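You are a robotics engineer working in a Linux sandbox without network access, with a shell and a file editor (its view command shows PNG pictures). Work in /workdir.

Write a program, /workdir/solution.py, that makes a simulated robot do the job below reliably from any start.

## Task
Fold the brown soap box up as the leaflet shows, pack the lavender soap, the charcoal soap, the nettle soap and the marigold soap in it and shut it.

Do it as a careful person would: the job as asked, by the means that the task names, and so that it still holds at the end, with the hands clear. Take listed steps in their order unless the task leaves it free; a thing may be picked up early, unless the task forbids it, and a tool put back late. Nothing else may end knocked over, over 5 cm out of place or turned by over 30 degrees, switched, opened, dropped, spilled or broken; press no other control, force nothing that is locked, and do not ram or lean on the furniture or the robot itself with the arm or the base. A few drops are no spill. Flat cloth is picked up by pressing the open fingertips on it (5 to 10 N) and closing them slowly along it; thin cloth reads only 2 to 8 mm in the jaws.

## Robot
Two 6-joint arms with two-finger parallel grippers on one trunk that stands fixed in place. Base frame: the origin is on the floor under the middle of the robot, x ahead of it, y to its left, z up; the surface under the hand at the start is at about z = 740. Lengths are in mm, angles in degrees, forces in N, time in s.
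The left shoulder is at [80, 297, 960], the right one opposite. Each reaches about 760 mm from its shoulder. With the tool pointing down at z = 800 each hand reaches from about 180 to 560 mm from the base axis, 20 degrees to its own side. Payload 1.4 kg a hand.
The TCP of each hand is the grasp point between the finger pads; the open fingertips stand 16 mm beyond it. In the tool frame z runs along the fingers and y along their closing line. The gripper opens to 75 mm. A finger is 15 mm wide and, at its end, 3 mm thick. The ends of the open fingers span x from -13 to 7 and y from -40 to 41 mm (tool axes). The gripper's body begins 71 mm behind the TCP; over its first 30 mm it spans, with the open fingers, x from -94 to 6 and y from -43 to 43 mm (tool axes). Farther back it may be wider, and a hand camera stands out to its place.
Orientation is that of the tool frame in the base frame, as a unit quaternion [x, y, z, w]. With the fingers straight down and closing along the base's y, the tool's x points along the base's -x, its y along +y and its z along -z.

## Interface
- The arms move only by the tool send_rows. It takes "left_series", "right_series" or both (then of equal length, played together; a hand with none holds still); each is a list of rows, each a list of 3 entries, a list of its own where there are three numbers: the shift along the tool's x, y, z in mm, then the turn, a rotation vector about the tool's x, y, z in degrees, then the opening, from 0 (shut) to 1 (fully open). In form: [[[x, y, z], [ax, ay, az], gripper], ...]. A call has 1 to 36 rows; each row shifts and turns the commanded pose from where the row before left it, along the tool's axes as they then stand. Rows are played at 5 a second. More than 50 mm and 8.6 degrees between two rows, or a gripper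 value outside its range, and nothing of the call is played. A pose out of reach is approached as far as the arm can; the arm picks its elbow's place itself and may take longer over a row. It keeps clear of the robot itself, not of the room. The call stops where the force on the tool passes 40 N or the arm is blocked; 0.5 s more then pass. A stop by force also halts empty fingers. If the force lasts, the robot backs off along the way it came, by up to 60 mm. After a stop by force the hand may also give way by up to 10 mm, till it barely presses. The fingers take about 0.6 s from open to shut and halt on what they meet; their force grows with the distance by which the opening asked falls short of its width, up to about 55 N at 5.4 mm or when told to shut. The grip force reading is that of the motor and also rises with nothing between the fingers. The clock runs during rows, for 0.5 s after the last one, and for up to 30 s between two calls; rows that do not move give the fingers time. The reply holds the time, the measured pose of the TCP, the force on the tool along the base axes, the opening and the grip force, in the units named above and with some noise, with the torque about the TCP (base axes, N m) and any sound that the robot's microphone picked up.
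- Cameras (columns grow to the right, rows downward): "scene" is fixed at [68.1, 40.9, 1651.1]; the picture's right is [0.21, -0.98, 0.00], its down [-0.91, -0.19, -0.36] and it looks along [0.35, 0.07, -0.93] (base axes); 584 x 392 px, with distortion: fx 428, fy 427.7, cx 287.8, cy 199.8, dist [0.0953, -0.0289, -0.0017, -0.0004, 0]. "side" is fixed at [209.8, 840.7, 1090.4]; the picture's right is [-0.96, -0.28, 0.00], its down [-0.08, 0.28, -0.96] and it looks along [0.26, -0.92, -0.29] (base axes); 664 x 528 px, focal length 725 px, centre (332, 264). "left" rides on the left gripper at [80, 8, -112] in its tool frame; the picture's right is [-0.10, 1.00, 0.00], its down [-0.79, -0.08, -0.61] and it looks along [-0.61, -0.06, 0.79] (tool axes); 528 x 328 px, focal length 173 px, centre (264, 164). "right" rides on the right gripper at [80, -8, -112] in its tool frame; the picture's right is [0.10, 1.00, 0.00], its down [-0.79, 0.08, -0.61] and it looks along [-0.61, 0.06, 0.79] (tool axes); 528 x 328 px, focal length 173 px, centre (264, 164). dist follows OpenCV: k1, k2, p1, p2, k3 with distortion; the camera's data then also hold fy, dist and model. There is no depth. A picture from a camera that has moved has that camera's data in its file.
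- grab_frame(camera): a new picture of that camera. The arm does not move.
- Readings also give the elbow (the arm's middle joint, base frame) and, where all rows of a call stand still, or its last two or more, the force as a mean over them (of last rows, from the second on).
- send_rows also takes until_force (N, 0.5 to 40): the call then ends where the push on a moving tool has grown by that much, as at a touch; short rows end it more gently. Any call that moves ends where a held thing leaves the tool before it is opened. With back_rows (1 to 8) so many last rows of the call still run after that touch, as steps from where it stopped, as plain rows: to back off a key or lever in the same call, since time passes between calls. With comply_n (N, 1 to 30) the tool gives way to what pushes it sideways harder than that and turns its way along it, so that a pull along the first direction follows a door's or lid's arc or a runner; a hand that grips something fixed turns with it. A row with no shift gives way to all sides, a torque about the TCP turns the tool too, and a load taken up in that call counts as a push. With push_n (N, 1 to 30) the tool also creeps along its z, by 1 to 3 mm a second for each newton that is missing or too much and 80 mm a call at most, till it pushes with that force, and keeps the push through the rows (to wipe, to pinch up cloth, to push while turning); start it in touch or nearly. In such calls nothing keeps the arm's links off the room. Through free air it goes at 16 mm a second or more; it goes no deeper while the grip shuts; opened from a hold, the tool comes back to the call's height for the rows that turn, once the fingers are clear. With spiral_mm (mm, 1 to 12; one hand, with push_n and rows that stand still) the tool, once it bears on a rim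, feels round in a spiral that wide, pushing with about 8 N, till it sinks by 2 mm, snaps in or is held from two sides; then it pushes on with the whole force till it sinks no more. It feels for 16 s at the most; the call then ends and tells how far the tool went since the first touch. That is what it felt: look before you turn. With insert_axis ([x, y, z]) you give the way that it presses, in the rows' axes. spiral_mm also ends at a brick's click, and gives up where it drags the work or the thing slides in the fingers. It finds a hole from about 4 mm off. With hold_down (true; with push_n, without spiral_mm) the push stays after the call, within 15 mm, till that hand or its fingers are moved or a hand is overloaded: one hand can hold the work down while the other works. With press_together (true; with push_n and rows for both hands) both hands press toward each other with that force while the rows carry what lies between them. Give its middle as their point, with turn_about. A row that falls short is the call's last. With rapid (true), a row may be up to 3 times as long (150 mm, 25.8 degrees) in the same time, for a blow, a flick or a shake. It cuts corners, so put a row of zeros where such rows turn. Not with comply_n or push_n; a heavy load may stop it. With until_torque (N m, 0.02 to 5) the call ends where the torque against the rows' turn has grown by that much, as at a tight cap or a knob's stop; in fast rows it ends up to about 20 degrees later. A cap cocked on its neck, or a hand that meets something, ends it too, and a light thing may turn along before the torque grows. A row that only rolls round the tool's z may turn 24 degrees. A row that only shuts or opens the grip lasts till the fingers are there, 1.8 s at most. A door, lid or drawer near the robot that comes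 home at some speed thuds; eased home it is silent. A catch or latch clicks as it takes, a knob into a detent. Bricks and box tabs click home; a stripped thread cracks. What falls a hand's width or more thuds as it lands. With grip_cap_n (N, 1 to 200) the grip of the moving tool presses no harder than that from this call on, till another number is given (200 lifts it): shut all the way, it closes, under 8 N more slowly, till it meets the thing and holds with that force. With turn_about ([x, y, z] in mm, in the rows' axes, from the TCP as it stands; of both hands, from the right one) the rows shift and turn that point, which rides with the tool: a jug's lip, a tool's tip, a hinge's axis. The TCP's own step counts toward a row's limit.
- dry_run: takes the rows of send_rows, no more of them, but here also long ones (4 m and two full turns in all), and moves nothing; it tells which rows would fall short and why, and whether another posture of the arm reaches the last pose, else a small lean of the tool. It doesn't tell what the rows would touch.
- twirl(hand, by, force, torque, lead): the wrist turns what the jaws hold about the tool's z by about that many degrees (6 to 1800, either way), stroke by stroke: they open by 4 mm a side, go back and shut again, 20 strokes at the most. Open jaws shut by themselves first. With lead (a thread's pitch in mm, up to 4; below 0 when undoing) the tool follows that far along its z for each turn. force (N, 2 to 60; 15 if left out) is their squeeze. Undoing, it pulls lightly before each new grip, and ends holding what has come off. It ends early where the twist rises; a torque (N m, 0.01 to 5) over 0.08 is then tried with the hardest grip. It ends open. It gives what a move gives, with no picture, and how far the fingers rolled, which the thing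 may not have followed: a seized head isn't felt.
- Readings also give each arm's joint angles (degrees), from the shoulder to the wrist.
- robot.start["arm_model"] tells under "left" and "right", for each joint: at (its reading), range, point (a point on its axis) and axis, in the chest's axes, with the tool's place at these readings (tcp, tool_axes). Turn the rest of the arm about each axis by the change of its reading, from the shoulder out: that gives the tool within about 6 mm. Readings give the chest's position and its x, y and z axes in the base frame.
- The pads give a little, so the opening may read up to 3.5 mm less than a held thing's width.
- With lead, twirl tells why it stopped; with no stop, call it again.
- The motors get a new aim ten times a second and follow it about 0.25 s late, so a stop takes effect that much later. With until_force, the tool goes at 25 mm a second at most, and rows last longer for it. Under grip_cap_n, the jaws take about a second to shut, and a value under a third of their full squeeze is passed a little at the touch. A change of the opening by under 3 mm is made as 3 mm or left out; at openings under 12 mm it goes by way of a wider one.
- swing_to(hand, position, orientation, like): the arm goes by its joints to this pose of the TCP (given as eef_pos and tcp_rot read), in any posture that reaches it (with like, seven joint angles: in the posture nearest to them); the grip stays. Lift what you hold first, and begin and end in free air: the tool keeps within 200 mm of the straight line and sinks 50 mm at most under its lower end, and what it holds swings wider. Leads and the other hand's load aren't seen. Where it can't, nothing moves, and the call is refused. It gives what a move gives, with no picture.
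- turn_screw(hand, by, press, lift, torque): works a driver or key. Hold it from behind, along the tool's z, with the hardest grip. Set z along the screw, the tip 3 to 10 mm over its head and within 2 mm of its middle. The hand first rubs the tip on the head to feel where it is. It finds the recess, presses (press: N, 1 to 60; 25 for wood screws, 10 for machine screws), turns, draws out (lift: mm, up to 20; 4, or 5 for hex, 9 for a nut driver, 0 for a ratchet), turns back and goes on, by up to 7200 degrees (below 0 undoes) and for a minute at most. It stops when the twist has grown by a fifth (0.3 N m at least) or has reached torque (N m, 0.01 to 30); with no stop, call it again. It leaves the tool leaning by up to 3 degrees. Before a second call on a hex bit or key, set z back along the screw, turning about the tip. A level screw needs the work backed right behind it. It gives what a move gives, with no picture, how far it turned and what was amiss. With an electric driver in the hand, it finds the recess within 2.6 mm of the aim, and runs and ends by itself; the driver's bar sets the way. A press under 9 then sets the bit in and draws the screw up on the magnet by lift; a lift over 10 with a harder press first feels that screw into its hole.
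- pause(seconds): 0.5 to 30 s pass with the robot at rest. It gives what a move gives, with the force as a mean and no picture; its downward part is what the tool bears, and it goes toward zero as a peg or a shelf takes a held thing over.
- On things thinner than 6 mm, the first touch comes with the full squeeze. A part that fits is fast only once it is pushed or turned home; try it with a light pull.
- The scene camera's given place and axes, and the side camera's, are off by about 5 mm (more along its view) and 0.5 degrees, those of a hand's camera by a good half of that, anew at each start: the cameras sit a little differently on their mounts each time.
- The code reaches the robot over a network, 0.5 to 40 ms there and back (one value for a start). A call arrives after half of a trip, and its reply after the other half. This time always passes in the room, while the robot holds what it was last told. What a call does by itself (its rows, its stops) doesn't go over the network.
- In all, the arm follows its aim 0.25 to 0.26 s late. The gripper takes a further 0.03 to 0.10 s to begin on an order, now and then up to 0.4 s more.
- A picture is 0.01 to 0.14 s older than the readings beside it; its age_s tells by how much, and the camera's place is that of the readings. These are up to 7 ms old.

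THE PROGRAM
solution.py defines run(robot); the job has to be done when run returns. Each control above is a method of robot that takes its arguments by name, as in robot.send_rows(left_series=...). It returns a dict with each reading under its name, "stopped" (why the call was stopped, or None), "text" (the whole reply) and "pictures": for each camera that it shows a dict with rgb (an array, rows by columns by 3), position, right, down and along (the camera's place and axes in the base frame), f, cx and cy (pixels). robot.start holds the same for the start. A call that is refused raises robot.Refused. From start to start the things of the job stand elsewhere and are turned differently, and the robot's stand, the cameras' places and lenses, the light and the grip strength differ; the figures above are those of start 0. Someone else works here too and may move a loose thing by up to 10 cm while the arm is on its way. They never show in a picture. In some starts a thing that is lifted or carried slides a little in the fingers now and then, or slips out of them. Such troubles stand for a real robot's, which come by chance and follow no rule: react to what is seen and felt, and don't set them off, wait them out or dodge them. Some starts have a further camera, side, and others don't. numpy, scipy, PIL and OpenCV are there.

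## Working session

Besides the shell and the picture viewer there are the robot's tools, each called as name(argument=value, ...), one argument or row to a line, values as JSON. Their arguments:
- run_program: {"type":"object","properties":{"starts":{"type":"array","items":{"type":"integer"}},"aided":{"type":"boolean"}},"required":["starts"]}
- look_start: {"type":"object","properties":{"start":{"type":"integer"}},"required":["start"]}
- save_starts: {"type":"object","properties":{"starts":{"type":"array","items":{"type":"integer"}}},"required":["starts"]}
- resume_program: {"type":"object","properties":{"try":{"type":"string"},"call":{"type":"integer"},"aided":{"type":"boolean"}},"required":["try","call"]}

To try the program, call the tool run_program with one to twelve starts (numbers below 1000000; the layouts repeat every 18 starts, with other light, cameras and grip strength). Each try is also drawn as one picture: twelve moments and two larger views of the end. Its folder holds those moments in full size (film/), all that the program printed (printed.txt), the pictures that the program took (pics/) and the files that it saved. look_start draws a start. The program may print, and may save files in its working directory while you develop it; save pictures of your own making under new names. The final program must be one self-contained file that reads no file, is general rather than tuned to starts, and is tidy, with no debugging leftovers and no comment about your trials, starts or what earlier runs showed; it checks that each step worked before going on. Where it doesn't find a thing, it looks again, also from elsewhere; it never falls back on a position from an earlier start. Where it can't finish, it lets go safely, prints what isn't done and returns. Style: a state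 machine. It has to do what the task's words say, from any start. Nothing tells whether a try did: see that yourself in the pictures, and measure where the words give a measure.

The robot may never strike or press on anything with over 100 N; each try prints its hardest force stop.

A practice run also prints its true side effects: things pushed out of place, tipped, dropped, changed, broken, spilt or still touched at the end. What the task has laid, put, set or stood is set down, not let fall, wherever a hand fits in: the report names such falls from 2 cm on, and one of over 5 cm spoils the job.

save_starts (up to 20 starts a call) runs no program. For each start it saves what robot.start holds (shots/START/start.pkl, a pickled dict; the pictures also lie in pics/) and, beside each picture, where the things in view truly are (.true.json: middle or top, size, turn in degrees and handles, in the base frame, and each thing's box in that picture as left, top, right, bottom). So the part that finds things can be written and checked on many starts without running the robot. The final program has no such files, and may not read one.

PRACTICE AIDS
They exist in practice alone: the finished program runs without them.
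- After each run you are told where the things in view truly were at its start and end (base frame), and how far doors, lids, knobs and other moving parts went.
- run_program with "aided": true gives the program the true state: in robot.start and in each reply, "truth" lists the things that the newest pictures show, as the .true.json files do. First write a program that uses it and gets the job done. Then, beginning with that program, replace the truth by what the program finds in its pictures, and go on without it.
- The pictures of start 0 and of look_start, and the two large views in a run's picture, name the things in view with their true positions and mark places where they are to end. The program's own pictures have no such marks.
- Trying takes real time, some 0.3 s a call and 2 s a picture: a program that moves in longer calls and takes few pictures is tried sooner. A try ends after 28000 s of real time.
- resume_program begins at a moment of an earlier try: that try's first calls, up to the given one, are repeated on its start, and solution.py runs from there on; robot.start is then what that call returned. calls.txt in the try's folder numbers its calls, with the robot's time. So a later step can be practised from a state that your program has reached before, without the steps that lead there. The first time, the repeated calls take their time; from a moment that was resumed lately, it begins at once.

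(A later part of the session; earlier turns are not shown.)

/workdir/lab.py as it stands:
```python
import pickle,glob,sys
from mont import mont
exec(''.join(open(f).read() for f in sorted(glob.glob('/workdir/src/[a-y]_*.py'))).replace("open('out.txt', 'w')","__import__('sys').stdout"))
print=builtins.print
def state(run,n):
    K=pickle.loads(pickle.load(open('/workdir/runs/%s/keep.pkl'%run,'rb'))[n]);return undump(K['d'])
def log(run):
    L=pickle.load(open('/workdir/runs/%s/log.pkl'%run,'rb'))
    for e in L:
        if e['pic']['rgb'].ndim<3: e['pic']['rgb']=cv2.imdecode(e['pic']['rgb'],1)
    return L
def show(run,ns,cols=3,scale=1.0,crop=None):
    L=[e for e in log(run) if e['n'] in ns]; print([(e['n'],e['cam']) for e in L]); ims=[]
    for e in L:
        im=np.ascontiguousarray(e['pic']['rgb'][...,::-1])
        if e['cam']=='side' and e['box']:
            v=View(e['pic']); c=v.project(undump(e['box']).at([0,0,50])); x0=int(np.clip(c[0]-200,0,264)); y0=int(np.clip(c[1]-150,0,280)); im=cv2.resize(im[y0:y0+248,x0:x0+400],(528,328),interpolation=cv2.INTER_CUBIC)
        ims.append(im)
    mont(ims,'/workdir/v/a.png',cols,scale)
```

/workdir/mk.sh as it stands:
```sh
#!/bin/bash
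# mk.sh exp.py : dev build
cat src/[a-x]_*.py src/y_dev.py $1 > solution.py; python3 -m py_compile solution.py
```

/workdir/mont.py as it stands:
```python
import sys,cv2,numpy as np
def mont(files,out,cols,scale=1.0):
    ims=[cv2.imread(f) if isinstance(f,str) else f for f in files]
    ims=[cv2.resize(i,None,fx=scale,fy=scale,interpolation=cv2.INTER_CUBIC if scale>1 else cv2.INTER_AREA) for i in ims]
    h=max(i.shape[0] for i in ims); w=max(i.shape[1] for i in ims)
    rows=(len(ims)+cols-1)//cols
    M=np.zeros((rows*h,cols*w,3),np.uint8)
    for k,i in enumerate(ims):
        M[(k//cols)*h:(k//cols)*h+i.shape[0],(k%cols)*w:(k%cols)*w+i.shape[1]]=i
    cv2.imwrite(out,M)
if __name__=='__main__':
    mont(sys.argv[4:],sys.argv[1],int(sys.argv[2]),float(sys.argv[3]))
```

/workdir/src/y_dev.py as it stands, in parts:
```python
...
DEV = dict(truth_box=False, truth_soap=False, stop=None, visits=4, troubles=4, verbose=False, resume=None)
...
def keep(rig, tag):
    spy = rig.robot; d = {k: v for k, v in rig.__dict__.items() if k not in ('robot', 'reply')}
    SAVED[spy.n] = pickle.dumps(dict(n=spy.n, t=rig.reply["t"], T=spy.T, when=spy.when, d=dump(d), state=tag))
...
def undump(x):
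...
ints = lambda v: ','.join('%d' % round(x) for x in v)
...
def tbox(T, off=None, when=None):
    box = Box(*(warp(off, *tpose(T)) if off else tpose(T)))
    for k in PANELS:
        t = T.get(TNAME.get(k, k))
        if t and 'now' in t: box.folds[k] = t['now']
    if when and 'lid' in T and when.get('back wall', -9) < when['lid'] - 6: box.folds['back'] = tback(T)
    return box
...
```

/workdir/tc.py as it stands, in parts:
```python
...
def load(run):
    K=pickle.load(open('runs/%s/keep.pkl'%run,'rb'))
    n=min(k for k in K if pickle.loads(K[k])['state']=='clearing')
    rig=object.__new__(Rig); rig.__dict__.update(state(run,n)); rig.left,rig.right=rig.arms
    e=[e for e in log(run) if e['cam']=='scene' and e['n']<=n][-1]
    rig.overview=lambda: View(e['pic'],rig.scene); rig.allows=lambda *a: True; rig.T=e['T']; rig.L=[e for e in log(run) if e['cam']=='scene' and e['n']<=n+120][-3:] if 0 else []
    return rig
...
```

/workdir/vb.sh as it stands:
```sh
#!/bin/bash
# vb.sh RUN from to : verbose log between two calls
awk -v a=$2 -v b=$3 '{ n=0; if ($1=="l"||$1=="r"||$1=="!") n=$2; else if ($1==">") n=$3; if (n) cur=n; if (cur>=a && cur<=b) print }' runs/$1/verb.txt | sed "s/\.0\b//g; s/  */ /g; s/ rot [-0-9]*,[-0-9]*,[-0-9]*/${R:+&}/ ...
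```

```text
truly, at the start (base frame, mm): brown soap box middle [403.0, 59.0, 741.0], turned -128.0 degrees; lavender soap middle [346.0, 275.0, 752.0], turned -130.0 degrees; brown soap box inside top [404.0, 57.0, 743.0], turned -128.0 degrees; charcoal soap middle [451.0, 239.0, 752.0], turned 179.0 degrees; nettle soap middle [301.0, -172.0, 752.0], turned -5.0 degrees; marigold soap middle [476.0, -278.0, 752.0], turned -13.0 degrees; brown soap box inner wall middle [293.0, 144.0, 741.0], turned to 0.0 degrees (shut 90.0, open 0.0); brown soap box right side middle [334.0, -29.0, 741.0], turned to 0.0 degrees (shut 90.0, open 0.0); brown soap box wall top middle [311.0, 131.0, 741.0], turned to 0.0 degrees (shut 90.0, open 0.0); brown soap box front wall middle [329.0, 116.0, 741.0], turned to -0.0 degrees (shut 90.0, open 0.0); brown soap box right front ear middle [260.0, 30.0, 741.0], turned to 0.0 degrees (shut 90.0, open 0.0); brown soap box left front ear middle [397.0, 204.0, 741.0], turned to 0.0 degrees (shut 90.0, open 0.0); brown soap box right back ear middle [407.0, -86.0, 741.0], turned to 0.0 degrees (shut 90.0, open 0.0); brown soap box left side middle [471.0, 146.0, 741.0], turned to 0.0 degrees (shut 90.0, open 0.0); brown soap box back wall middle [476.0, 1.0, 741.0], turned to -0.0 degrees (shut 90.0, open 0.0); brown soap box right lid wing middle [485.0, -136.0, 741.0], turned to 0.0 degrees (shut 90.0, open 0.0)
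truly, at the end (base frame, mm): brown soap box middle [356.0, 6.0, 741.0], turned -88.0 degrees; lavender soap middle [332.0, 47.0, 755.0], turned 91.0 degrees; brown soap box inside top [357.0, 6.0, 743.0], turned -88.0 degrees; charcoal soap middle [391.0, 51.0, 755.0], turned 93.0 degrees; nettle soap middle [391.0, -36.0, 755.0], turned 92.0 degrees; marigold soap middle [332.0, -36.0, 755.0], turned 92.0 degrees; gift crate middle [408.0, 450.0, 756.0], turned -90.0 degrees; brown soap box left side middle [352.0, 98.0, 761.0], turned to 89.2 degrees (shut 90.0, open 0.0); brown soap box left lid wing middle [465.0, 104.0, 839.0], turned to 64.5 degrees (shut 90.0, open 0.0); brown soap box left front ear middle [282.0, 71.0, 761.0], turned to 89.5 degrees (shut 90.0, open 0.0); brown soap box right side middle [360.0, -85.0, 761.0], turned to 89.4 degrees (shut 90.0, open 0.0); brown soap box right front ear middle [288.0, -64.0, 761.0], turned to 89.5 degrees (shut 90.0, open 0.0); brown soap box right lid wing middle [472.0, -82.0, 839.0], turned to 65.4 degrees (shut 90.0, open 0.0); brown soap box left back ear middle [424.0, 79.0, 761.0], turned to 89.6 degrees (shut 90.0, open 0.0); brown soap box right back ear middle [427.0, -60.0, 761.0], turned to 94.5 degrees (shut 90.0, open 0.0); brown soap box wall top middle [285.0, 3.0, 781.0], turned to 86.8 degrees (shut 90.0, open 0.0)
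truly, parts that move: brown soap box inner wall turns from 90 (shut) to 0 (open) degrees: 0 at the start, -1.9 to 117.5 on the way, 92.1 at the end; brown soap box right side turns from 90 (shut) to 0 (open) degrees: 0 at the start, -0.1 to 154.9 on the way, 89.4 at the end; brown soap box wall top turns from 90 (shut) to 0 (open) degrees: 0 at the start, 0 to 96.7 on the way, 86.8 at the end; brown soap box front wall turns from 90 (shut) to 0 (open) degrees: -0 at the start, -0 to 91.4 on the way, 89.2 at the end; brown soap box right front ear turns from 90 (shut) to 0 (open) degrees: 0 at the start, -55.2 to 159.7 on the way, 89.5 at the end; brown soap box left front ear turns from 90 (shut) to 0 (open) degrees: 0 at the start, -45.4 to 160.3 on the way, 89.5 at the end; brown soap box right back ear turns from 90 (shut) to 0 (open) degrees: 0 at the start, -55.2 to 172.1 on the way, 94.5 at the end; brown soap box left side turns from 90 (shut) to 0 (open) degrees: 0 at the start, 0 to 152 on the way, 89.2 at the end

start 67: the program ran to its end; ended at 1085 s after 682 calls; force stops 0; side effects: none; picture: runs/092_start67/film.png
truly, at the start (base frame, mm): brown soap box middle [420.0, 43.0, 741.0], turned -100.0 degrees; lavender soap middle [357.0, 259.0, 752.0], turned -73.0 degrees; brown soap box inside top [422.0, 42.0, 743.0], turned -100.0 degrees; charcoal soap middle [474.0, 243.0, 752.0], turned 45.0 degrees; nettle soap middle [628.0, -188.0, 752.0], turned 109.0 degrees; marigold soap middle [489.0, -209.0, 752.0], turned -65.0 degrees; brown soap box right front ear middle [307.0, -50.0, 741.0], turned to 0.0 degrees (shut 90.0, open 0.0); brown soap box right side middle [401.0, -67.0, 741.0], turned to 0.0 degrees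 (shut 90.0, open 0.0); brown soap box left front ear middle [346.0, 168.0, 741.0], turned to 0.0 degrees (shut 90.0, open 0.0); brown soap box front wall middle [328.0, 59.0, 741.0], turned to -0.0 degrees (shut 90.0, open 0.0); brown soap box wall top middle [305.0, 63.0, 741.0], turned to -0.0 degrees (shut 90.0, open 0.0); brown soap box inner wall middle [283.0, 67.0, 741.0], turned to -0.0 degrees (shut 90.0, open 0.0); brown soap box left side middle [439.0, 152.0, 741.0], turned to 0.0 degrees (shut 90.0, open 0.0); brown soap box right back ear middle [493.0, -83.0, 741.0], turned to 0.0 degrees (shut 90.0, open 0.0); brown soap box back wall middle [512.0, 27.0, 741.0], turned to -0.0 degrees (shut 90.0, open 0.0); brown soap box left back ear middle [531.0, 136.0, 741.0], turned to 0.0 degrees (shut 90.0, open 0.0)
truly, at the end (base frame, mm): brown soap box middle [349.0, 40.0, 741.0], turned -93.0 degrees; lavender soap middle [385.0, 82.0, 755.0], turned -93.0 degrees; brown soap box inside top [350.0, 40.0, 743.0], turned -93.0 degrees; charcoal soap middle [322.0, 90.0, 755.0], turned -97.0 degrees; nettle soap middle [324.0, 1.0, 755.0], turned -93.0 degrees; marigold soap middle [386.0, -1.0, 755.0], turned 88.0 degrees; gift crate middle [458.0, 450.0, 756.0], turned -90.0 degrees; brown soap box left side middle [354.0, 131.0, 761.0], turned to 91.2 degrees (shut 90.0, open 0.0); brown soap box left lid wing middle [468.0, 127.0, 838.0], turned to 65.0 degrees (shut 90.0, open 0.0); brown soap box left back ear middle [423.0, 105.0, 760.0], turned to 89.7 degrees (shut 90.0, open 0.0); brown soap box right lid wing middle [458.0, -60.0, 838.0], turned to 60.8 degrees (shut 90.0, open 0.0); brown soap box right side middle [343.0, -51.0, 761.0],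 turned to 91.0 degrees (shut 90.0, open 0.0); brown soap box wall top middle [278.0, 44.0, 781.0], turned to 86.0 degrees (shut 90.0, open 0.0); brown soap box inner wall middle [282.0, 44.0, 762.0], turned to 92.9 degrees (shut 90.0, open 0.0); brown soap box front wall middle [274.0, 44.0, 761.0], turned to 89.2 degrees (shut 90.0, open 0.0); brown soap box right back ear middle [414.0, -33.0, 760.0], turned to 92.9 degrees (shut 90.0, open 0.0)
truly, parts that move: brown soap box right front ear turns from 90 (shut) to 0 (open) degrees: 0 at the start, -77.9 to 161.5 on the way, 89.5 at the end; brown soap box right side turns from 90 (shut) to 0 (open) degrees: 0 at the start, 0 to 160.9 on the way, 91 at the end; brown soap box left front ear turns from 90 (shut) to 0 (open) degrees: 0 at the start, -31.5 to 161.7 on the way, 89.5 at the end; brown soap box front wall turns from 90 (shut) to 0 (open) degrees: -0 at the start, -0 to 91.2 on the way, 89.2 at the end; brown soap box wall top turns from 90 (shut) to 0 (open) degrees: -0 at the start, -0 to 98.3 on the way, 86 at the end; brown soap box inner wall turns from 90 (shut) to 0 (open) degrees: -0 at the start, -0.6 to 120 on the way, 92.9 at the end; brown soap box left side turns from 90 (shut) to 0 (open) degrees: 0 at the start, 0 to 147.9 on the way, 91.2 at the end; brown soap box right back ear turns from 90 (shut) to 0 (open) degrees: 0 at the start, -77.9 to 172 on the way, 92.9 at the end

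start 70: the program ran to its end; ended at 1152 s after 744 calls; force stops 1, the hardest at 40 N; side effects: none; picture: runs/092_start70/film.png
truly, at the start (base frame, mm): brown soap box middle [312.0, -43.0, 741.0], turned -79.0 degrees; lavender soap middle [293.0, 192.0, 752.0], turned -60.0 degrees; brown soap box inside top [313.0, -43.0, 743.0], turned -79.0 degrees; charcoal soap middle [437.0, 135.0, 752.0], turned -161.0 degrees; nettle soap middle [385.0, -369.0, 752.0], turned 152.0 degrees; marigold soap middle [402.0, -275.0, 752.0], turned 67.0 degrees; brown soap box left side middle [291.0, 66.0, 741.0], turned to 0.0 degrees (shut 90.0, open 0.0); brown soap box left front ear middle [197.0, 48.0, 741.0], turned to 0.0 degrees (shut 90.0, open 0.0); brown soap box left back ear middle [382.0, 83.0, 741.0], turned to 0.0 degrees (shut 90.0, open 0.0); brown soap box front wall middle [219.0, -61.0, 741.0], turned to -0.0 degrees (shut 90.0, open 0.0); brown soap box wall top middle [197.0, -65.0, 741.0], turned to 0.0 degrees (shut 90.0, open 0.0); brown soap box back wall middle [404.0, -26.0, 741.0], turned to -0.0 degrees (shut 90.0, open 0.0); brown soap box inner wall middle [175.0, -69.0, 741.0], turned to 0.0 degrees (shut 90.0, open 0.0); brown soap box right side middle [332.0, -152.0, 741.0], turned to 0.0 degrees (shut 90.0, open 0.0); brown soap box right front ear middle [239.0, -170.0, 741.0], turned to 0.0 degrees (shut 90.0, open 0.0); brown soap box right back ear middle [424.0, -135.0, 741.0], turned to 0.0 degrees (shut 90.0, open 0.0)
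truly, at the end (base frame, mm): brown soap box middle [368.0, 1.0, 741.0], turned -88.0 degrees; lavender soap middle [341.0, 39.0, 755.0], turned -87.0 degrees; brown soap box inside top [370.0, 1.0, 743.0], turned -88.0 degrees; charcoal soap middle [400.0, 48.0, 755.0], turned 94.0 degrees; nettle soap middle [344.0, -47.0, 755.0], turned -87.0 degrees; gift crate middle [308.0, 350.0, 756.0], turned -90.0 degrees; brown soap box left side middle [365.0, 93.0, 761.0], turned to 90.0 degrees (shut 90.0, open 0.0); brown soap box left lid wing middle [369.0, 89.0, 763.0], turned to 87.2 degrees (shut 90.0, open 0.0); brown soap box right side middle [372.0, -90.0, 761.0], turned to 89.9 degrees (shut 90.0, open 0.0); brown soap box right lid wing middle [376.0, -86.0, 763.0], turned to 87.2 degrees (shut 90.0, open 0.0); brown soap box left front ear middle [295.0, 66.0, 761.0], turned to 89.5 degrees (shut 90.0, open 0.0); brown soap box wall top middle [297.0, -2.0, 781.0], turned to 87.0 degrees (shut 90.0, open 0.0); brown soap box front wall middle [294.0, -2.0, 761.0], turned to 89.2 degrees (shut 90.0, open 0.0); brown soap box inner wall middle [301.0, -1.0, 762.0], turned to 91.9 degrees (shut 90.0, open 0.0); brown soap box lid flap middle [305.0, -1.0, 759.0], turned to 85.3 degrees (shut 90.0, open 0.0); brown soap box lid middle [375.0, 1.0, 777.0], turned to 94.4 degrees (shut 90.0, open 0.0)
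truly, parts that move: brown soap box left side turns from 90 (shut) to 0 (open) degrees: 0 at the start, 0 to 154.3 on the way, 90 at the end; brown soap box left front ear turns from 90 (shut) to 0 (open) degrees: 0 at the start, -53.5 to 161 on the way, 89.5 at the end; brown soap box left back ear turns from 90 (shut) to 0 (open) degrees: 0 at the start, -53.5 to 172.1 on the way, 89.2 at the end; brown soap box front wall turns from 90 (shut) to 0 (open) degrees: -0 at the start, -0.2 to 91.4 on the way, 89.2 at the end; brown soap box wall top turns from 90 (shut) to 0 (open) degrees: 0 at the start, 0 to 97.9 on the way, 87 at the end; brown soap box back wall turns from 90 (shut) to 0 (open) degrees: -0 at the start, -0.1 to 89.9 on the way, 88.3 at the end; brown soap box inner wall turns from 90 (shut) to 0 (open) degrees: 0 at the start, -1.5 to 120.3 on the way, 91.9 at the end; brown soap box right side turns from 90 (shut) to 0 (open) degrees: 0 at the start, 0 to 147.4 on the way, 89.9 at the end

start 63: the program ran to its end; ended at 1124 s after 734 calls; force stops 0; side effects: none; picture: runs/092_start63/film.png
truly, at the start (base frame, mm): brown soap box middle [374.0, 34.0, 741.0], turned -86.0 degrees; lavender soap middle [606.0, 240.0, 752.0], turned -57.0 degrees; brown soap box inside top [376.0, 34.0, 743.0], turned -86.0 degrees; charcoal soap middle [328.0, 259.0, 752.0], turned 31.0 degrees; nettle soap middle [359.0, -174.0, 752.0], turned 147.0 degrees; marigold soap middle [561.0, -206.0, 752.0], turned 85.0 degrees; brown soap box left side middle [366.0, 145.0, 741.0], turned to 0.0 degrees (shut 90.0, open 0.0); brown soap box left front ear middle [271.0, 138.0, 741.0], turned to 0.0 degrees (shut 90.0, open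 0.0); brown soap box right front ear middle [287.0, -84.0, 741.0], turned to 0.0 degrees (shut 90.0, open 0.0); brown soap box left back ear middle [459.0, 151.0, 741.0], turned to 0.0 degrees (shut 90.0, open 0.0); brown soap box right side middle [382.0, -77.0, 741.0], turned to 0.0 degrees (shut 90.0, open 0.0); brown soap box front wall middle [280.0, 27.0, 741.0], turned to -0.0 degrees (shut 90.0, open 0.0); brown soap box wall top middle [258.0, 25.0, 741.0], turned to -0.0 degrees (shut 90.0, open 0.0); brown soap box inner wall middle [235.0, 24.0, 741.0], turned to -0.0 degrees (shut 90.0, open 0.0); brown soap box back wall middle [467.0, 41.0, 741.0], turned to -0.0 degrees (shut 90.0, open 0.0); brown soap box right back ear middle [475.0, -70.0, 741.0], turned to 0.0 degrees (shut 90.0, open 0.0)
truly, at the end (base frame, mm): brown soap box middle [366.0, 0.0, 741.0], turned -91.0 degrees; lavender soap middle [340.0, 43.0, 755.0], turned -90.0 degrees; brown soap box inside top [367.0, 0.0, 743.0], turned -91.0 degrees; charcoal soap middle [403.0, 43.0, 755.0], turned -90.0 degrees; nettle soap middle [401.0, -43.0, 755.0], turned -91.0 degrees; marigold soap middle [341.0, -43.0, 755.0], turned 90.0 degrees; gift crate middle [408.0, 450.0, 756.0], turned -90.0 degrees; brown soap box left side middle [367.0, 92.0, 761.0], turned to 90.0 degrees (shut 90.0, open 0.0); brown soap box left lid wing middle [372.0, 88.0, 763.0], turned to 87.2 degrees (shut 90.0, open 0.0); brown soap box right side middle [364.0, -91.0, 761.0], turned to 90.0 degrees (shut 90.0, open 0.0); brown soap box right lid wing middle [369.0, -88.0, 763.0], turned to 87.2 degrees (shut 90.0, open 0.0); brown soap box left back ear middle [437.0, 68.0, 761.0], turned to 90.1 degrees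 (shut 90.0, open 0.0); brown soap box right back ear middle [435.0, -70.0, 761.0], turned to 90.1 degrees (shut 90.0, open 0.0); brown soap box wall top middle [295.0, 1.0, 780.0], turned to 91.5 degrees (shut 90.0, open 0.0); brown soap box front wall middle [291.0, 1.0, 761.0], turned to 89.2 degrees (shut 90.0, open 0.0); brown soap box inner wall middle [298.0, 1.0, 761.0], turned to 87.5 degrees (shut 90.0, open 0.0)
truly, parts that move: brown soap box left side turns from 90 (shut) to 0 (open) degrees: 0 at the start, 0 to 161.2 on the way, 90 at the end; brown soap box left front ear turns from 90 (shut) to 0 (open) degrees: 0 at the start, -78.9 to 158.7 on the way, 89.5 at the end; brown soap box right front ear turns from 90 (shut) to 0 (open) degrees: 0 at the start, -46 to 160.2 on the way, 89.5 at the end; brown soap box left back ear turns from 90 (shut) to 0 (open) degrees: 0 at the start, -78.9 to 172 on the way, 90.1 at the end; brown soap box right side turns from 90 (shut) to 0 (open) degrees: 0 at the start, 0 to 152.1 on the way, 90 at the end; brown soap box front wall turns from 90 (shut) to 0 (open) degrees: -0 at the start, -0 to 91.2 on the way, 89.2 at the end; brown soap box wall top turns from 90 (shut) to 0 (open) degrees: -0 at the start, -0.1 to 98.5 on the way, 91.5 at the end; brown soap box inner wall turns from 90 (shut) to 0 (open) degrees: -0 at the start, -1.6 to 120.1 on the way, 87.5 at the end
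```

```bash
cd /workdir; for s in 54 55 57 60 61 62 63 65 66 67 70; do echo "== $s"; grep -n "TROUBLE\|GAVE\|END\|   !" runs/092_start$s/out.txt | cut -c1-130 | head -12; awk '/fold_flap/{f=1} f' runs/092_start$s/out.txt | grep -v "^  [lr] " | cut -c1-120 | paste -sd' ' | sed 's/  */ /g' | cut -c1-900; done
```

```text
== 54
35:   ! 393 ['heard: click, click']
54:   ! 573 ["left hand out of reach, : row 1 (row 1: the arm can't take that pose from this posture; short by 0.0 mm and 3.0 degr
57:## TROUBLE 576 folding_flap a pose is out of reach
58:   ! 577 ["left hand out of reach, : row 5 (row 5: the arm can't take that pose from this posture; short by 14.0 mm and 8.0 deg
74:GAVE UP lowering_lid
 > fold_flap 556 ! 573 ["left hand out of reach, : row 1 (row 1: the arm can't take that pose from this posture; short by 0.0 mm and 3 ## TROUBLE 576 folding_flap a pose is out of reach ! 577 ["left hand out of reach, : row 5 (row 5: the arm can't take that pose from this posture; short by 14.0 mm and T 364,62,4 B=38 FL=62 > fold_wing 589 left T 364,62,4 L=22 FL=47 LW=63 > fold_wing 617 right T 364,61,4 RW=62 > lower_lid 638 T 364,63,5 B=37 > lower_lid 657 T 365,64,5 > lower_lid 675 T 364,65,6 > lower_lid 695 T 364,64,5 > lower_lid 713 T 365,64,4 GAVE UP lowering_lid
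== 55
37:   ! 409 ['heard: click, click']
69:END 702 t 1136.3 real 1784.05 clicks 2
 > fold_flap 554 T 366,3,1 FL=60 > fold_wing 582 left T 363,4,3 B=42 L=21 FL=45 LW=61 > fold_wing 607 right T 363,4,2 RW=61 > lower_lid 632 T 364,2,4 > lower_lid 652 T 364,1,4 > lower_lid 670 T 365,-0,5 B=86 L=79 LW=87 RW=88 > lift_lid 690 T 365,-0,5 B=74 L=37 LW=61 RW=64 ERR L+70 FL+19 LW+29 RW+30 END 702 t 1136.3 real 1784.05 clicks 2
== 57
37:   ! 426 ['heard: click, click']
47:## TROUBLE 485 packing the lavender soap is not in the fingers
72:## TROUBLE 732 lowering_lid no card between the fingers
76:END 775 t 1134.2 real 1710.03 clicks 2
 > fold_flap 628 T 359,6,-5 FL=59 LBE=90 > fold_wing 656 left T 358,7,-5 B=42 L=24 FL=54 LW=62 > fold_wing 685 right T 354,5,-7 FL=48 RW=59 > lower_lid 706 T 358,5,-9 B=84 L=63 LW=88 RW=88 > shift_box 724 362 ## TROUBLE 732 lowering_lid no card between the fingers T 358,-31,-6 > tuck_flap 744 T 352,-33,-6 B=90 L=92 FL=88 ERR LW-17 END 775 t 1134.2 real 1710.03 clicks 2
== 60
33:   ! 358 ['heard: click, click']
65:END 657 t 1051.5 real 1592.8 clicks 2
 > fold_flap 503 T 363,-58,2 B=38 FL=60 > fold_wing 533 left T 363,-58,2 L=21 FL=54 LW=62 > fold_wing 560 right T 363,-58,2 FL=50 LW=54 RW=62 > lower_lid 588 T 361,-59,4 FL=54 LW=64 > lower_lid 607 T 364,-62,3 L=28 FL=47 > lower_lid 626 T 364,-63,3 B=85 L=78 LW=88 RW=87 > lift_lid 645 T 364,-62,3 B=78 L=36 FL=55 LW=64 RW=64 ERR L+66 FL+24 LW+20 RW+16 END 657 t 1051.5 real 1592.8 clicks 2
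== 61
13:   ! 133 ["left hand out of reach, : row 1 (row 1: the arm would meet the robot's body; short by 3.0 mm and 0.0 degrees)"]
16:## TROUBLE 136 turning a pose is out of reach
23:   ! 219 ['stopped in row 10 (right hand): the force on the tool passed its limit at 40 N (the readings are from after the stop
26:## TROUBLE 222 raising_sides stopped in row 10 (right hand): the force on the tool passed
59:   ! 528 ['heard: click, click']
76:   ! 660 ['stopped in row 3 (right hand): the held thing left the tool; ']
79:## TROUBLE 663 packing stopped in row 3 (right hand): the held thing left the tool;
103:GAVE UP lowering_lid
 > fold_flap 725 T 362,-6,4 B=40 FL=63 > fold_wing 754 left T 360,-5,5 L=21 FL=47 LW=63 > fold_wing 783 right T 360,-5,5 RW=62 > lower_lid 802 T 360,-8,4 > lower_lid 820 T 359,-10,5 > lower_lid 838 T 355,-13,5 FL=42 > lower_lid 856 T 355,-13,5 L=30 FL=48 > lower_lid 874 T 355,-14,5 GAVE UP lowering_lid
== 62
45:   ! 487 ['heard: click, click']
64:   ! 654 ["right hand out of reach, : row 1 (row 1: the arm can't take that pose from this posture; short by 0.0 mm and 3.0 deg
67:## TROUBLE 657 folding_flap a pose is out of reach
68:   ! 658 ["right hand out of reach, : row 5 (row 5: the arm can't take that pose from this posture; short by 11.0 mm and 7.0 de
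69:   ! 660 ["right hand out of reach, : row 1 (row 1: the arm can't take that pose from this posture; short by 0.0 mm and 5.0 deg
85:GAVE UP lowering_lid
 > fold_flap 636 ! 654 ["right hand out of reach, : row 1 (row 1: the arm can't take that pose from this posture; short by 0.0 mm and ## TROUBLE 657 folding_flap a pose is out of reach ! 658 ["right hand out of reach, : row 5 (row 5: the arm can't take that pose from this posture; short by 11.0 mm and ! 660 ["right hand out of reach, : row 1 (row 1: the arm can't take that pose from this posture; short by 0.0 mm and T 367,-19,-0 B=38 FL=63 > fold_wing 670 left T 367,-19,-0 L=23 LW=62 > fold_wing 696 right T 367,-19,-0 RW=62 > lower_lid 717 T 366,-19,-0 B=36 > lower_lid 735 T 366,-20,-0 L=33 FL=49 > lower_lid 754 T 365,-19,-0 LBE=95 > lower_lid 773 T 364,-18,-1 > lower_lid 793 T 360,-18,-1 GAVE UP lowering_lid
== 63
35:   ! 373 ['heard: click, click']
54:## TROUBLE 506 packing the lavender soap is not in the fingers
55:   ! 511 ["left hand out of reach, : row 3 (row 3: the arm can't take that pose from this posture; short by 6.0 mm and 0.0 degr
77:END 734 t 1124.5 real 1681.75 clicks 2
 > fold_flap 587 T 363,8,-1 B=39 FL=62 > fold_wing 615 left T 362,9,-0 L=23 FL=48 LW=62 > fold_wing 642 right T 361,8,-1 RW=62 > lower_lid 665 T 361,8,-1 B=86 L=73 LW=88 RW=88 > tuck_flap 683 T 376,4,-1 T=92 I=87 FL=61 > tuck_flap 708 T 368,5,-1 B=88 L=95 FL=92 END 734 t 1124.5 real 1681.75 clicks 2
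== 65
41:   ! 461 ['heard: click, click']
79:END 827 t 1253.0 real 1862.78 clicks 2
 > fold_flap 649 T 362,-47,2 FL=60 > fold_wing 676 left T 361,-46,2 L=26 FL=50 LW=63 > fold_wing 702 right T 361,-46,2 L=17 RW=63 > lower_lid 723 T 361,-46,3 B=44 L=32 FL=48 LBE=95 > lower_lid 741 T 361,-46,3 > lower_lid 759 T 362,-45,3 B=85 L=78 LW=88 RW=87 > tuck_flap 777 T 385,-39,5 FL=62 > tuck_flap 802 T 378,-40,4 B=90 L=93 FL=87 END 827 t 1253.0 real 1862.78 clicks 2
== 66
39:   ! 397 ['stopped in row 5 (left hand): the held thing left the tool; ']
40:   ! 406 ['heard: click, click']
74:GAVE UP lowering_lid
 > fold_flap 551 T 363,15,-1 FL=65 > fold_wing 579 left T 362,15,-1 L=30 FL=46 LW=63 > fold_wing 607 right T 362,15,-1 RW=64 > lower_lid 630 T 359,13,1 B=41 FL=52 > lower_lid 650 T 360,13,1 FL=48 > lower_lid 670 T 360,11,1 FL=52 > lower_lid 688 T 361,8,1 > lower_lid 706 T 357,6,2 L=32 FL=43 GAVE UP lowering_lid
== 67
31:   ! 347 ['heard: click, click']
53:   ! 533 ["left hand out of reach, : row 1 (row 1: the arm can't take that pose from this posture; short by 0.0 mm and 3.0 degr
56:## TROUBLE 536 folding_flap a pose is out of reach
57:   ! 537 ["left hand out of reach, : row 5 (row 5: the arm can't take that pose from this posture; short by 12.0 mm and 7.0 deg
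58:   ! 539 ["left hand out of reach, : row 1 (row 1: the arm can't take that pose from this posture; short by 0.0 mm and 7.0 degr
74:GAVE UP lowering_lid
 > fold_flap 516 ! 533 ["left hand out of reach, : row 1 (row 1: the arm can't take that pose from this posture; short by 0.0 mm and 3 ## TROUBLE 536 folding_flap a pose is out of reach ! 537 ["left hand out of reach, : row 5 (row 5: the arm can't take that pose from this posture; short by 12.0 mm and ! 539 ["left hand out of reach, : row 1 (row 1: the arm can't take that pose from this posture; short by 0.0 mm and 7 T 367,27,-1 B=36 FL=62 > fold_wing 549 left T 367,27,-1 B=41 L=24 LW=62 > fold_wing 574 right T 363,25,-3 FL=47 RW=61 > lower_lid 595 T 365,28,-4 B=82 L=62 LW=88 RW=88 > lower_lid 615 T 349,36,-10 B=42 L=32 LW=65 RW=61 > shift_box 632 362 T 360,28,-1 > lower_lid 645 T 360,31,-1 B=80 L=65 LBE=94 LW=89 RBE=93 RW=90 > lower_lid 664 T 348,35,-3 B=39 L=33 LBE=90 LW=65 RW=61 GAVE UP lowering_lid
== 70
5:   ! 56 ['stopped in row 3 (left hand): the held thing left the tool; ']
8:## TROUBLE 59 clearing stopped in row 3 (left hand): the held thing left the tool; 
14:   ! 109 ['stopped in row 8 (left hand): the force on the tool passed its limit at 40 N (the readings are from after the stop);
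17:## TROUBLE 112 raising_sides stopped in row 8 (left hand): the force on the tool passed i
48:   ! 437 ['heard: click, click']
80:END 744 t 1151.8 real 1684.06 clicks 2
 > fold_flap 584 T 363,4,1 FL=62 > fold_wing 611 left T 363,4,1 B=42 L=22 FL=50 LW=62 > fold_wing 640 right T 361,3,-0 RW=62 > lower_lid 662 T 361,1,1 B=85 L=78 LW=87 RW=87 > tuck_flap 680 T 376,3,2 FL=62 > lift_lid 705 T 376,3,2 L=72 > tuck_flap 717 T 365,1,2 B=88 L=94 FL=85 END 744 t 1151.8 real 1684.06 clicks 2
```

```bash
cd /workdir
./vb.sh 092_start54 638 660; ./vb.sh 092_start66 630 650;  ./vb.sh 092_start70 662 680; grep -h "   T" runs/092_start54/out.txt | tail -12
```

```text
 > lower_lid 638
 l 639 140,144,129 tip 138,146,129 F 0,0,0 w0 
 r 639 135,-143,129 tip 134,-145,132 F -11,-3,-1 w0 
 l 640 134,106,111 tip 135,108,113 F -1,1,1 w0 
 r 640 133,-106,111 tip 132,-106,114 F -9,-4,-1 w0 
 l 641 134,106,111 tip 133,107,109 F -1,2,1 w0 
 r 641 133,-106,111 tip 136,-105,113 F 0,0,1 w0 
 r 642 133,-106,111 tip 133,-105,111 F 1,0,1 w0 
 l 643 123,96,116 0,-2,0 tip 123,94,113 F 8,1,-2 w0 
 r 643 123,-96,116 0,2,0 tip 124,-94,111 F 10,2,0 w0 
 l 644 115,90,119 0,-4,0 tip 113,87,118 F 2,3,-2 w0 
 r 644 115,-90,119 0,4,0 tip 114,-89,116 F 4,-2,-3 w0 
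 l 645 82,85,125 0,-6,0 tip 83,87,125 F 5,5,-2 w0 
 r 645 82,-85,125 0,6,0 tip 85,-86,124 F 4,-4,-1 w0 
 l 646 40,85,116 0,-6,0 tip 39,85,119 F 3,6,1 w0 
 r 646 40,-85,116 0,6,0 tip 41,-85,119 F 6,-5,1 w0 
 l 647 5,85,93 -1,-6,0 tip 1,83,92 F 4,5,0 w0 
 r 647 5,-85,93 -1,6,0 tip 2,-84,94 F 5,-2,-1 w0 
 l 648 -14,85,69 -1,-6,-1 tip -9,79,76 F -1,6,2 w0 
 r 648 -14,-85,69 -1,6,-1 tip -10,-77,77 F 1,-5,3 w0 
 l 649 -17,86,55 0,-6,-1 tip -18,81,57 F 1,1,3 w0 
 r 649 -17,-86,55 0,6,-1 tip -20,-81,58 F 1,-3,4 w0 
 l 650 -17,116,56 tip -16,116,56 F 1,-1,-2 w0 
 r 650 -17,-116,56 tip -17,-115,53 F 4,2,-2 w0 
 l 651 -15,151,130 tip -17,151,127 F 1,0,-2 w0 
 r 651 -19,-151,130 tip -20,-150,128 F -1,1,-2 w0 
 T 364,63,5 B=37 
 > lower_lid 657
 l 658 142,143,127 tip 142,145,130 F -1,0,0 w0 
 r 658 138,-143,127 tip 138,-144,126 F -9,-2,-1 w0 
 l 659 137,105,109 tip 138,105,113 F -8,0,-1 w0 
 r 659 137,-105,109 tip 135,-106,110 F -1,0,-1 w0 
 l 660 137,105,109 tip 137,105,108 F -1,1,0 w0 
 r 660 137,-105,109 tip 138,-105,109 F -6,-2,0 w0 
 > lower_lid 630
 l 631 130,144,132 tip 129,146,128 F -5,1,2 w0 
 r 631 129,-143,132 tip 124,-144,131 F -9,-2,-1 w0 
 l 632 127,106,113 tip 129,105,113 F -1,1,1 w0 
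 r 632 125,-105,114 tip 122,-104,113 F 0,-1,1 w0 
 l 633 127,106,113 tip 126,106,113 F -2,1,0 w0 
 r 633 125,-105,114 tip 124,-104,111 F -2,1,0 w0 
 r 634 125,-105,114 tip 124,-105,110 F -4,0,0 w0 
 r 635 125,-105,114 tip 124,-104,112 F -1,0,-1 w0 
 l 636 116,96,117 0,-2,0 tip 117,95,113 F 0,1,2 w0 
 r 636 116,-96,117 0,2,0 tip 118,-94,118 F 5,0,1 w0 
 l 637 108,90,119 0,-4,0 tip 108,89,117 F 4,4,-2 w0 
 r 637 108,-90,119 0,4,0 tip 109,-86,122 F 6,-2,-1 w0 
 l 638 82,85,125 0,-6,0 tip 81,87,122 F 2,6,-1 w0 
 r 638 82,-85,125 0,6,0 tip 88,-84,125 F 4,-4,0 w0 
 l 639 40,85,116 0,-6,0 tip 40,83,119 F 2,6,0 w0 
 r 639 40,-85,116 0,7,0 tip 37,-81,115 F 4,-5,0 w0 
 l 640 5,85,93 -1,-7,0 tip 5,79,96 F 6,3,-1 w0 
 r 640 5,-85,93 -1,7,0 tip -1,-82,94 F 3,-3,2 w0 
 l 641 -14,85,69 -1,-7,-1 tip -13,79,75 F 6,2,-1 w0 
 r 641 -14,-85,69 -1,7,-1 tip -15,-79,75 F 3,-4,2 w0 
 l 642 -17,86,55 0,-6,-1 tip -17,81,58 F 2,1,1 w0 
 r 642 -17,-86,55 0,6,-1 tip -15,-77,61 F 0,-1,3 w0 
 l 643 -17,116,56 tip -15,115,51 F 5,-2,-2 w0 
 r 643 -17,-116,56 tip -21,-116,53 F 1,1,-1 w0 
 l 644 -17,151,130 tip -17,151,124 F 1,-2,-4 w0 
 r 644 -16,-151,130 tip -22,-151,128 F -2,0,-2 w0 
 T 359,13,1 B=41 FL=52 
 > lower_lid 650
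 > lower_lid 662
 l 663 136,144,131 tip 135,145,130 F -2,1,1 w0 
 r 663 135,-144,132 tip 131,-147,135 F -7,-1,-2 w0 
 l 664 132,106,113 tip 131,104,116 F 0,0,1 w0 
 r 664 131,-106,114 tip 130,-106,118 F -8,-2,1 w0 
 l 665 132,106,113 tip 131,106,112 F -1,0,0 w0 
 r 665 131,-106,114 tip 132,-105,113 F 2,-1,1 w0 
 l 666 121,96,118 0,-2,0 tip 122,96,112 F 8,0,0 w0 
 r 666 121,-96,118 0,2,0 tip 121,-93,114 F 11,-1,0 w0 
 l 667 113,90,121 0,-4,0 tip 112,89,116 F 1,4,-2 w0 
 r 667 113,-90,121 0,4,0 tip 112,-87,118 F 3,-3,-1 w0 
 l 668 82,85,125 0,-6,0 tip 82,89,126 F 9,3,-1 w0 
 r 668 82,-85,125 0,6,0 tip 82,-85,126 F 3,-5,-1 w0 
 l 669 40,85,116 0,-6,0 tip 44,87,120 F 5,6,1 w0 
 r 669 40,-85,116 0,6,0 tip 44,-85,119 F 2,-6,1 w0 
 l 670 5,85,93 -1,-6,0 tip -2,86,91 F 2,7,0 w0 
 r 670 5,-85,93 -1,6,0 tip -2,-87,90 F 1,-5,3 w0 
 l 671 -14,85,69 -1,-6,-1 tip -13,85,72 F 1,7,5 w0 
 r 671 -14,-85,69 -1,6,-1 tip -13,-86,71 F -1,-7,4 w0 
 l 672 -17,86,55 0,-6,-1 tip -18,85,56 F 0,6,2 w0 
 r 672 -17,-86,55 0,6,-1 tip -18,-87,55 F 0,-5,4 w0 
 l 673 -17,116,56 tip -16,114,53 F 2,-1,0 w0 
 r 673 -17,-116,56 tip -16,-114,55 F 1,1,0 w0 
 l 674 -17,151,130 tip -19,149,126 F 1,-1,-5 w0 
 r 674 -17,-151,130 tip -21,-149,128 F -2,3,-4 w0 
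 T 361,1,1 B=85 L=78 LW=87 RW=87 
 > tuck_flap 680
   T 364,61,1   ERR FL-14
   T 364,61,1   
   T 364,61,1   
   T 364,61,1   
   T 364,62,4 B=38 FL=62  
   T 364,62,4 L=22 FL=47 LW=63  
   T 364,61,4 RW=62  
   T 364,63,5 B=37  
   T 365,64,5   
   T 364,65,6   
   T 364,64,5   
   T 365,64,4   
```

```bash
cd /workdir; export OMP_NUM_THREADS=1; python3 - <<'EOF'
from lab import *
for s in (54,55,57,60,61,62,63,65,66,67,70):
    run='092_start%d'%s
    K=pickle.load(open('runs/%s/keep.pkl'%run,'rb'))
    for n in sorted(K):
        k=pickle.loads(K[n])
        if k['state'] in('lowering_lid',):
            d=undump(k['d']); b=d['box']; t=tbox(k['T'],d['off'],k['when'])
            f=lambda b:' '.join('%3d'%b.folds[x] for x in ('back','lid','flap','left wing','right wing','left back ear','right back ear','left side','right side'))
            print(s,n,'est',f(b),'| true',f(t),'| pose err',ints(b.pose-t.pose))
EOF
```

```text
54 638 est  37  26  37  60  62  89  89  89  89 | true  40  21  46  62  62  90  91  89  89 | pose err 0,1,0
54 657 est  34  27  45  64  64  89  89  89  89 | true  37  23  47  64  65  90  91  89  89 | pose err 0,1,-1
54 675 est  35  29  45  64  68  89  89  89  89 | true  38  25  47  64  65  90  91  89  89 | pose err 0,0,0
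54 695 est  38  27  45  62  66  89  89  89  89 | true  38  26  47  64  65  90  91  89  89 | pose err 0,-1,-1
54 713 est  40  29  48  62  66  89  89  89  89 | true  41  28  47  64  65  90  91  89  89 | pose err 0,0,0
54 733 est  40  31  47  62  66  89  89  89  89 | true  41  30  47  64  65  90  91  89  89 | pose err 0,1,-1
55 632 est  41  20  44  58  64  89  89  89  89 | true  41  21  -1  60  61  90  90  90  90 | pose err -2,0,0
55 652 est  40  22  46  58  66  89  89  89  89 | true  42  21  -1  60  63  90  90  90  90 | pose err -2,-1,0
55 670 est  38  22  47  58  66  89  89  89  89 | true  42  21  -1  60  63  90  90  90  90 | pose err -2,-1,0
57 706 est  41  21  49  64  62  89  89  89  89 | true  39  23  47  61  58  89  89  90  90 | pose err 2,1,1
57 724 est  84  62  53  78  84  89  89  89  89 | true  83  63  47  87  87  89  89  90  90 | pose err -1,3,1
60 588 est  42  23  50  54  62  89  89  89  89 | true  40  23  -1  54  61  90  89  90  90 | pose err 1,0,0
60 607 est  42  18  54  62  64  89  89  89  89 | true  38  23  -1  64  63  90  89  90  90 | pose err 1,-1,-1
60 626 est  38  27  47  62  64  89  89  89  89 | true  37  27  -1  64  63  90  89  90  89 | pose err 0,-1,-1
61 802 est  41  21  47  56  62  89  89  89  89 | true  41  20  -1  62  62  90  91  89  89 | pose err 0,-1,-1
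61 820 est  38  24  46  58  66  89  89  89  89 | true  39  21  -1  62  65  90  91  89  88 | pose err -1,-1,0
61 838 est  38  27  46  58  66  89  89  89  89 | true  40  23  -1  62  65  90  91  89  88 | pose err -1,-1,0
61 856 est  33  31  42  58  66  89  89  89  89 | true  38  25  -1  62  65  90  91  89  88 | pose err 0,-1,1
61 874 est  40  30  46  60  66  89  89  89  89 | true  40  29  47  62  65  90  91  89  88 | pose err 0,-1,0
61 892 est  40  34  48  58  66  89  89  89  89 | true  41  32  47  62  65  90  91  89  88 | pose err 0,-1,0
62 717 est  41  22  52  60  62  89  89  89  89 | true  41  22  63  62  61  89  89  88  89 | pose err -1,0,0
62 735 est  38  18  52  62  68  89  89  89  89 | true  36  21  63  64  64  89  89  88  89 | pose err -1,-1,0
62 754 est  38  34  48  62  66  89  89  89  89 | true  39  33  48  64  64  89  89  88  89 | pose err -1,0,0
62 773 est  37  35  46  62  64  89  89  89  89 | true  39  33  48  64  64  94  89  88  89 | pose err -1,0,0
62 793 est  37  35  48  64  66  89  89  89  89 | true  39  33  48  64  64  94  89  88  89 | pose err -2,-1,0
62 813 est  37  36  46  62  64  89  89  89  89 | true  39  33  48  64  64  94  89  89  89 | pose err -1,-1,0
63 665 est  41  21  49  60  64  89  89  89  89 | true  40  23  -1  61  62  89  89  90  90 | pose err -1,1,0
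65 723 est  41  17  53  60  66  89  89  89  89 | true  30   0  -1  62  63  89  89  89  89 | pose err 0,0,0
65 741 est  43  33  46  60  66  89  89  89  89 | true  44  32  48  64  64  95  90  90  89 | pose err 0,0,-1
65 759 est  42  28  54  62  62  89  89  89  89 | true  40  30  48  64  64  95  90  90  89 | pose err 0,0,0
66 630 est  37  30  43  62  66  89  89  89  89 | true  31   0  -1  62  63  89  93  89  88 | pose err 1,0,0
66 650 est  42  25  52  62  68  89  89  89  89 | true  40  27  -1  64  65  89  93  89  88 | pose err 0,0,0
66 670 est  38  27  48  62  68  89  89  89  89 | true  41  27  -1  64  65  89  94  89  88 | pose err -1,0,0
66 688 est  38  28  52  60  68  89  89  89  89 | true  40  27  -1  64  65  89  94  89  88 | pose err 0,0,0
66 706 est  37  31  50  62  68  89  89  89  89 | true  41  27  -1  64  65  89  94  89  88 | pose err -1,0,0
66 726 est  38  36  43  60  68  89  89  89  89 | true  40  32  -1  64  65  89  94  89  89 | pose err 0,0,0
67 595 est  39  23  47  64  62  89  89  89  89 | true  37  23  62  62  60  89  89  90  90 | pose err 1,1,0
67 615 est  82  62  50  78  92  89  89  89  89 | true  81  62  47  87  88  89  90  90  90 | pose err 0,0,0
67 632 est  42  30  46  66  60  89  89  89  89 | true  41  32  47  65  60  88  88  90  90 | pose err 0,1,1
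67 645 est  42  30  46  66  60  89  89  89  89 | true  40  32  47  65  60  88  88  89  90 | pose err 1,2,0
67 664 est  82  61  55  90  90  89  89  89  89 | true  80  65  48  88  89  93  92  91  92 | pose err 0,0,0
67 682 est  40  32  48  66  58  89  89  89  89 | true  39  33  48  65  60  89  92  91  91 | pose err 0,1,0
70 662 est  41  21  50  60  62  89  89  89  89 | true  40  22  -1  62  62  91  89  90  90 | pose err 2,0,1
```

```bash
cd /workdir; cat > e.py <<'EOF'
CAMS = lambda arm, n: (('side', 'scene') if 'side' in SPY[0].start['pictures'] else ('scene',)) if arm.side < 0 or n == 1 else ()
DEV.update(troubles=1, resume=[('092_start54', 638), ('092_start62', 717), ('092_start66', 630)], stop='tucking', verbose=dict.fromkeys(('lower_lid',), CAMS), visits=1)
EOF
./mk.sh e.py; for s in 54 55 57 60 61 62 63 65 66 67 70; do echo -n "$s:"; ls runs/092_start$s/pics | grep -c side; done
```

```text
54:4
55:2
57:6
60:2
61:8
62:4
63:4
65:2
66:2
67:4
70:6
```

resume_program(
  try="092_start54",
  call=638,
  aided=true,
)

```text
start 54: the program ran to its end; ended at 999 s after 30 calls; force stops 0; side effects: none; picture: runs/093_start54/film.png
truly, at the start (base frame, mm): brown soap box middle [325.0, 96.0, 741.0], turned -82.0 degrees; lavender soap middle [343.0, 277.0, 752.0], turned 17.0 degrees; brown soap box inside top [326.0, 96.0, 743.0], turned -82.0 degrees; charcoal soap middle [444.0, 305.0, 752.0], turned -85.0 degrees; nettle soap middle [276.0, -133.0, 752.0], turned -134.0 degrees; marigold soap middle [426.0, -130.0, 752.0], turned 116.0 degrees; brown soap box right front ear middle [247.0, -28.0, 741.0], turned to 0.0 degrees (shut 90.0, open 0.0); brown soap box right side middle [341.0, -14.0, 741.0], turned to 0.0 degrees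 (shut 90.0, open 0.0); brown soap box front wall middle [232.0, 82.0, 741.0], turned to -0.0 degrees (shut 90.0, open 0.0); brown soap box wall top middle [209.0, 79.0, 741.0], turned to 0.0 degrees (shut 90.0, open 0.0); brown soap box inner wall middle [187.0, 75.0, 741.0], turned to 0.0 degrees (shut 90.0, open 0.0); brown soap box right back ear middle [433.0, 0.0, 741.0], turned to 0.0 degrees (shut 90.0, open 0.0); brown soap box left side middle [308.0, 206.0, 741.0], turned to 0.0 degrees (shut 90.0, open 0.0); brown soap box left front ear middle [214.0, 192.0, 741.0], turned to 0.0 degrees (shut 90.0, open 0.0); brown soap box back wall middle [417.0, 110.0, 741.0], turned to -0.0 degrees (shut 90.0, open 0.0); brown soap box left back ear middle [400.0, 219.0, 741.0], turned to 0.0 degrees (shut 90.0, open 0.0)
truly, at the end (base frame, mm): brown soap box middle [363.0, 63.0, 741.0], turned -87.0 degrees; lavender soap middle [396.0, 104.0, 755.0], turned -87.0 degrees; brown soap box inside top [365.0, 63.0, 743.0], turned -87.0 degrees; charcoal soap middle [334.0, 103.0, 755.0], turned -86.0 degrees; nettle soap middle [340.0, 17.0, 755.0], turned -87.0 degrees; marigold soap middle [400.0, 20.0, 755.0], turned -87.0 degrees; gift crate middle [308.0, 500.0, 756.0], turned -90.0 degrees; brown soap box left side middle [357.0, 155.0, 761.0], turned to 89.4 degrees (shut 90.0, open 0.0); brown soap box left front ear middle [288.0, 126.0, 761.0], turned to 89.5 degrees (shut 90.0, open 0.0); brown soap box left lid wing middle [485.0, 164.0, 835.0], turned to 64.9 degrees (shut 90.0, open 0.0); brown soap box left back ear middle [429.0, 137.0, 761.0], turned to 90.4 degrees (shut 90.0, open 0.0); brown soap box wall top middle [292.0, 59.0, 781.0], turned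 to 84.4 degrees (shut 90.0, open 0.0); brown soap box inner wall middle [296.0, 59.0, 762.0], turned to 94.5 degrees (shut 90.0, open 0.0); brown soap box front wall middle [289.0, 59.0, 761.0], turned to 89.2 degrees (shut 90.0, open 0.0); brown soap box lid middle [501.0, 72.0, 826.0], turned to 23.6 degrees (shut 90.0, open 0.0); brown soap box lid flap middle [529.0, 73.0, 901.0], turned to 47.1 degrees (shut 90.0, open 0.0)
truly, parts that move: brown soap box right front ear turns from 90 (shut) to 0 (open) degrees: 0 at the start, -77.3 to 160 on the way, 89.5 at the end; brown soap box right side turns from 90 (shut) to 0 (open) degrees: 0 at the start, 0 to 160.7 on the way, 89.8 at the end; brown soap box front wall turns from 90 (shut) to 0 (open) degrees: -0 at the start, -0 to 91.4 on the way, 89.2 at the end; brown soap box wall top turns from 90 (shut) to 0 (open) degrees: 0 at the start, -0.4 to 97.7 on the way, 84.4 at the end; brown soap box inner wall turns from 90 (shut) to 0 (open) degrees: 0 at the start, -1.6 to 120.2 on the way, 94.5 at the end; brown soap box right back ear turns from 90 (shut) to 0 (open) degrees: 0 at the start, -77.3 to 172 on the way, 91.5 at the end; brown soap box left side turns from 90 (shut) to 0 (open) degrees: 0 at the start, 0 to 149.9 on the way, 89.4 at the end; brown soap box left front ear turns from 90 (shut) to 0 (open) degrees: 0 at the start, -38.2 to 159.6 on the way, 89.5 at the end
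```

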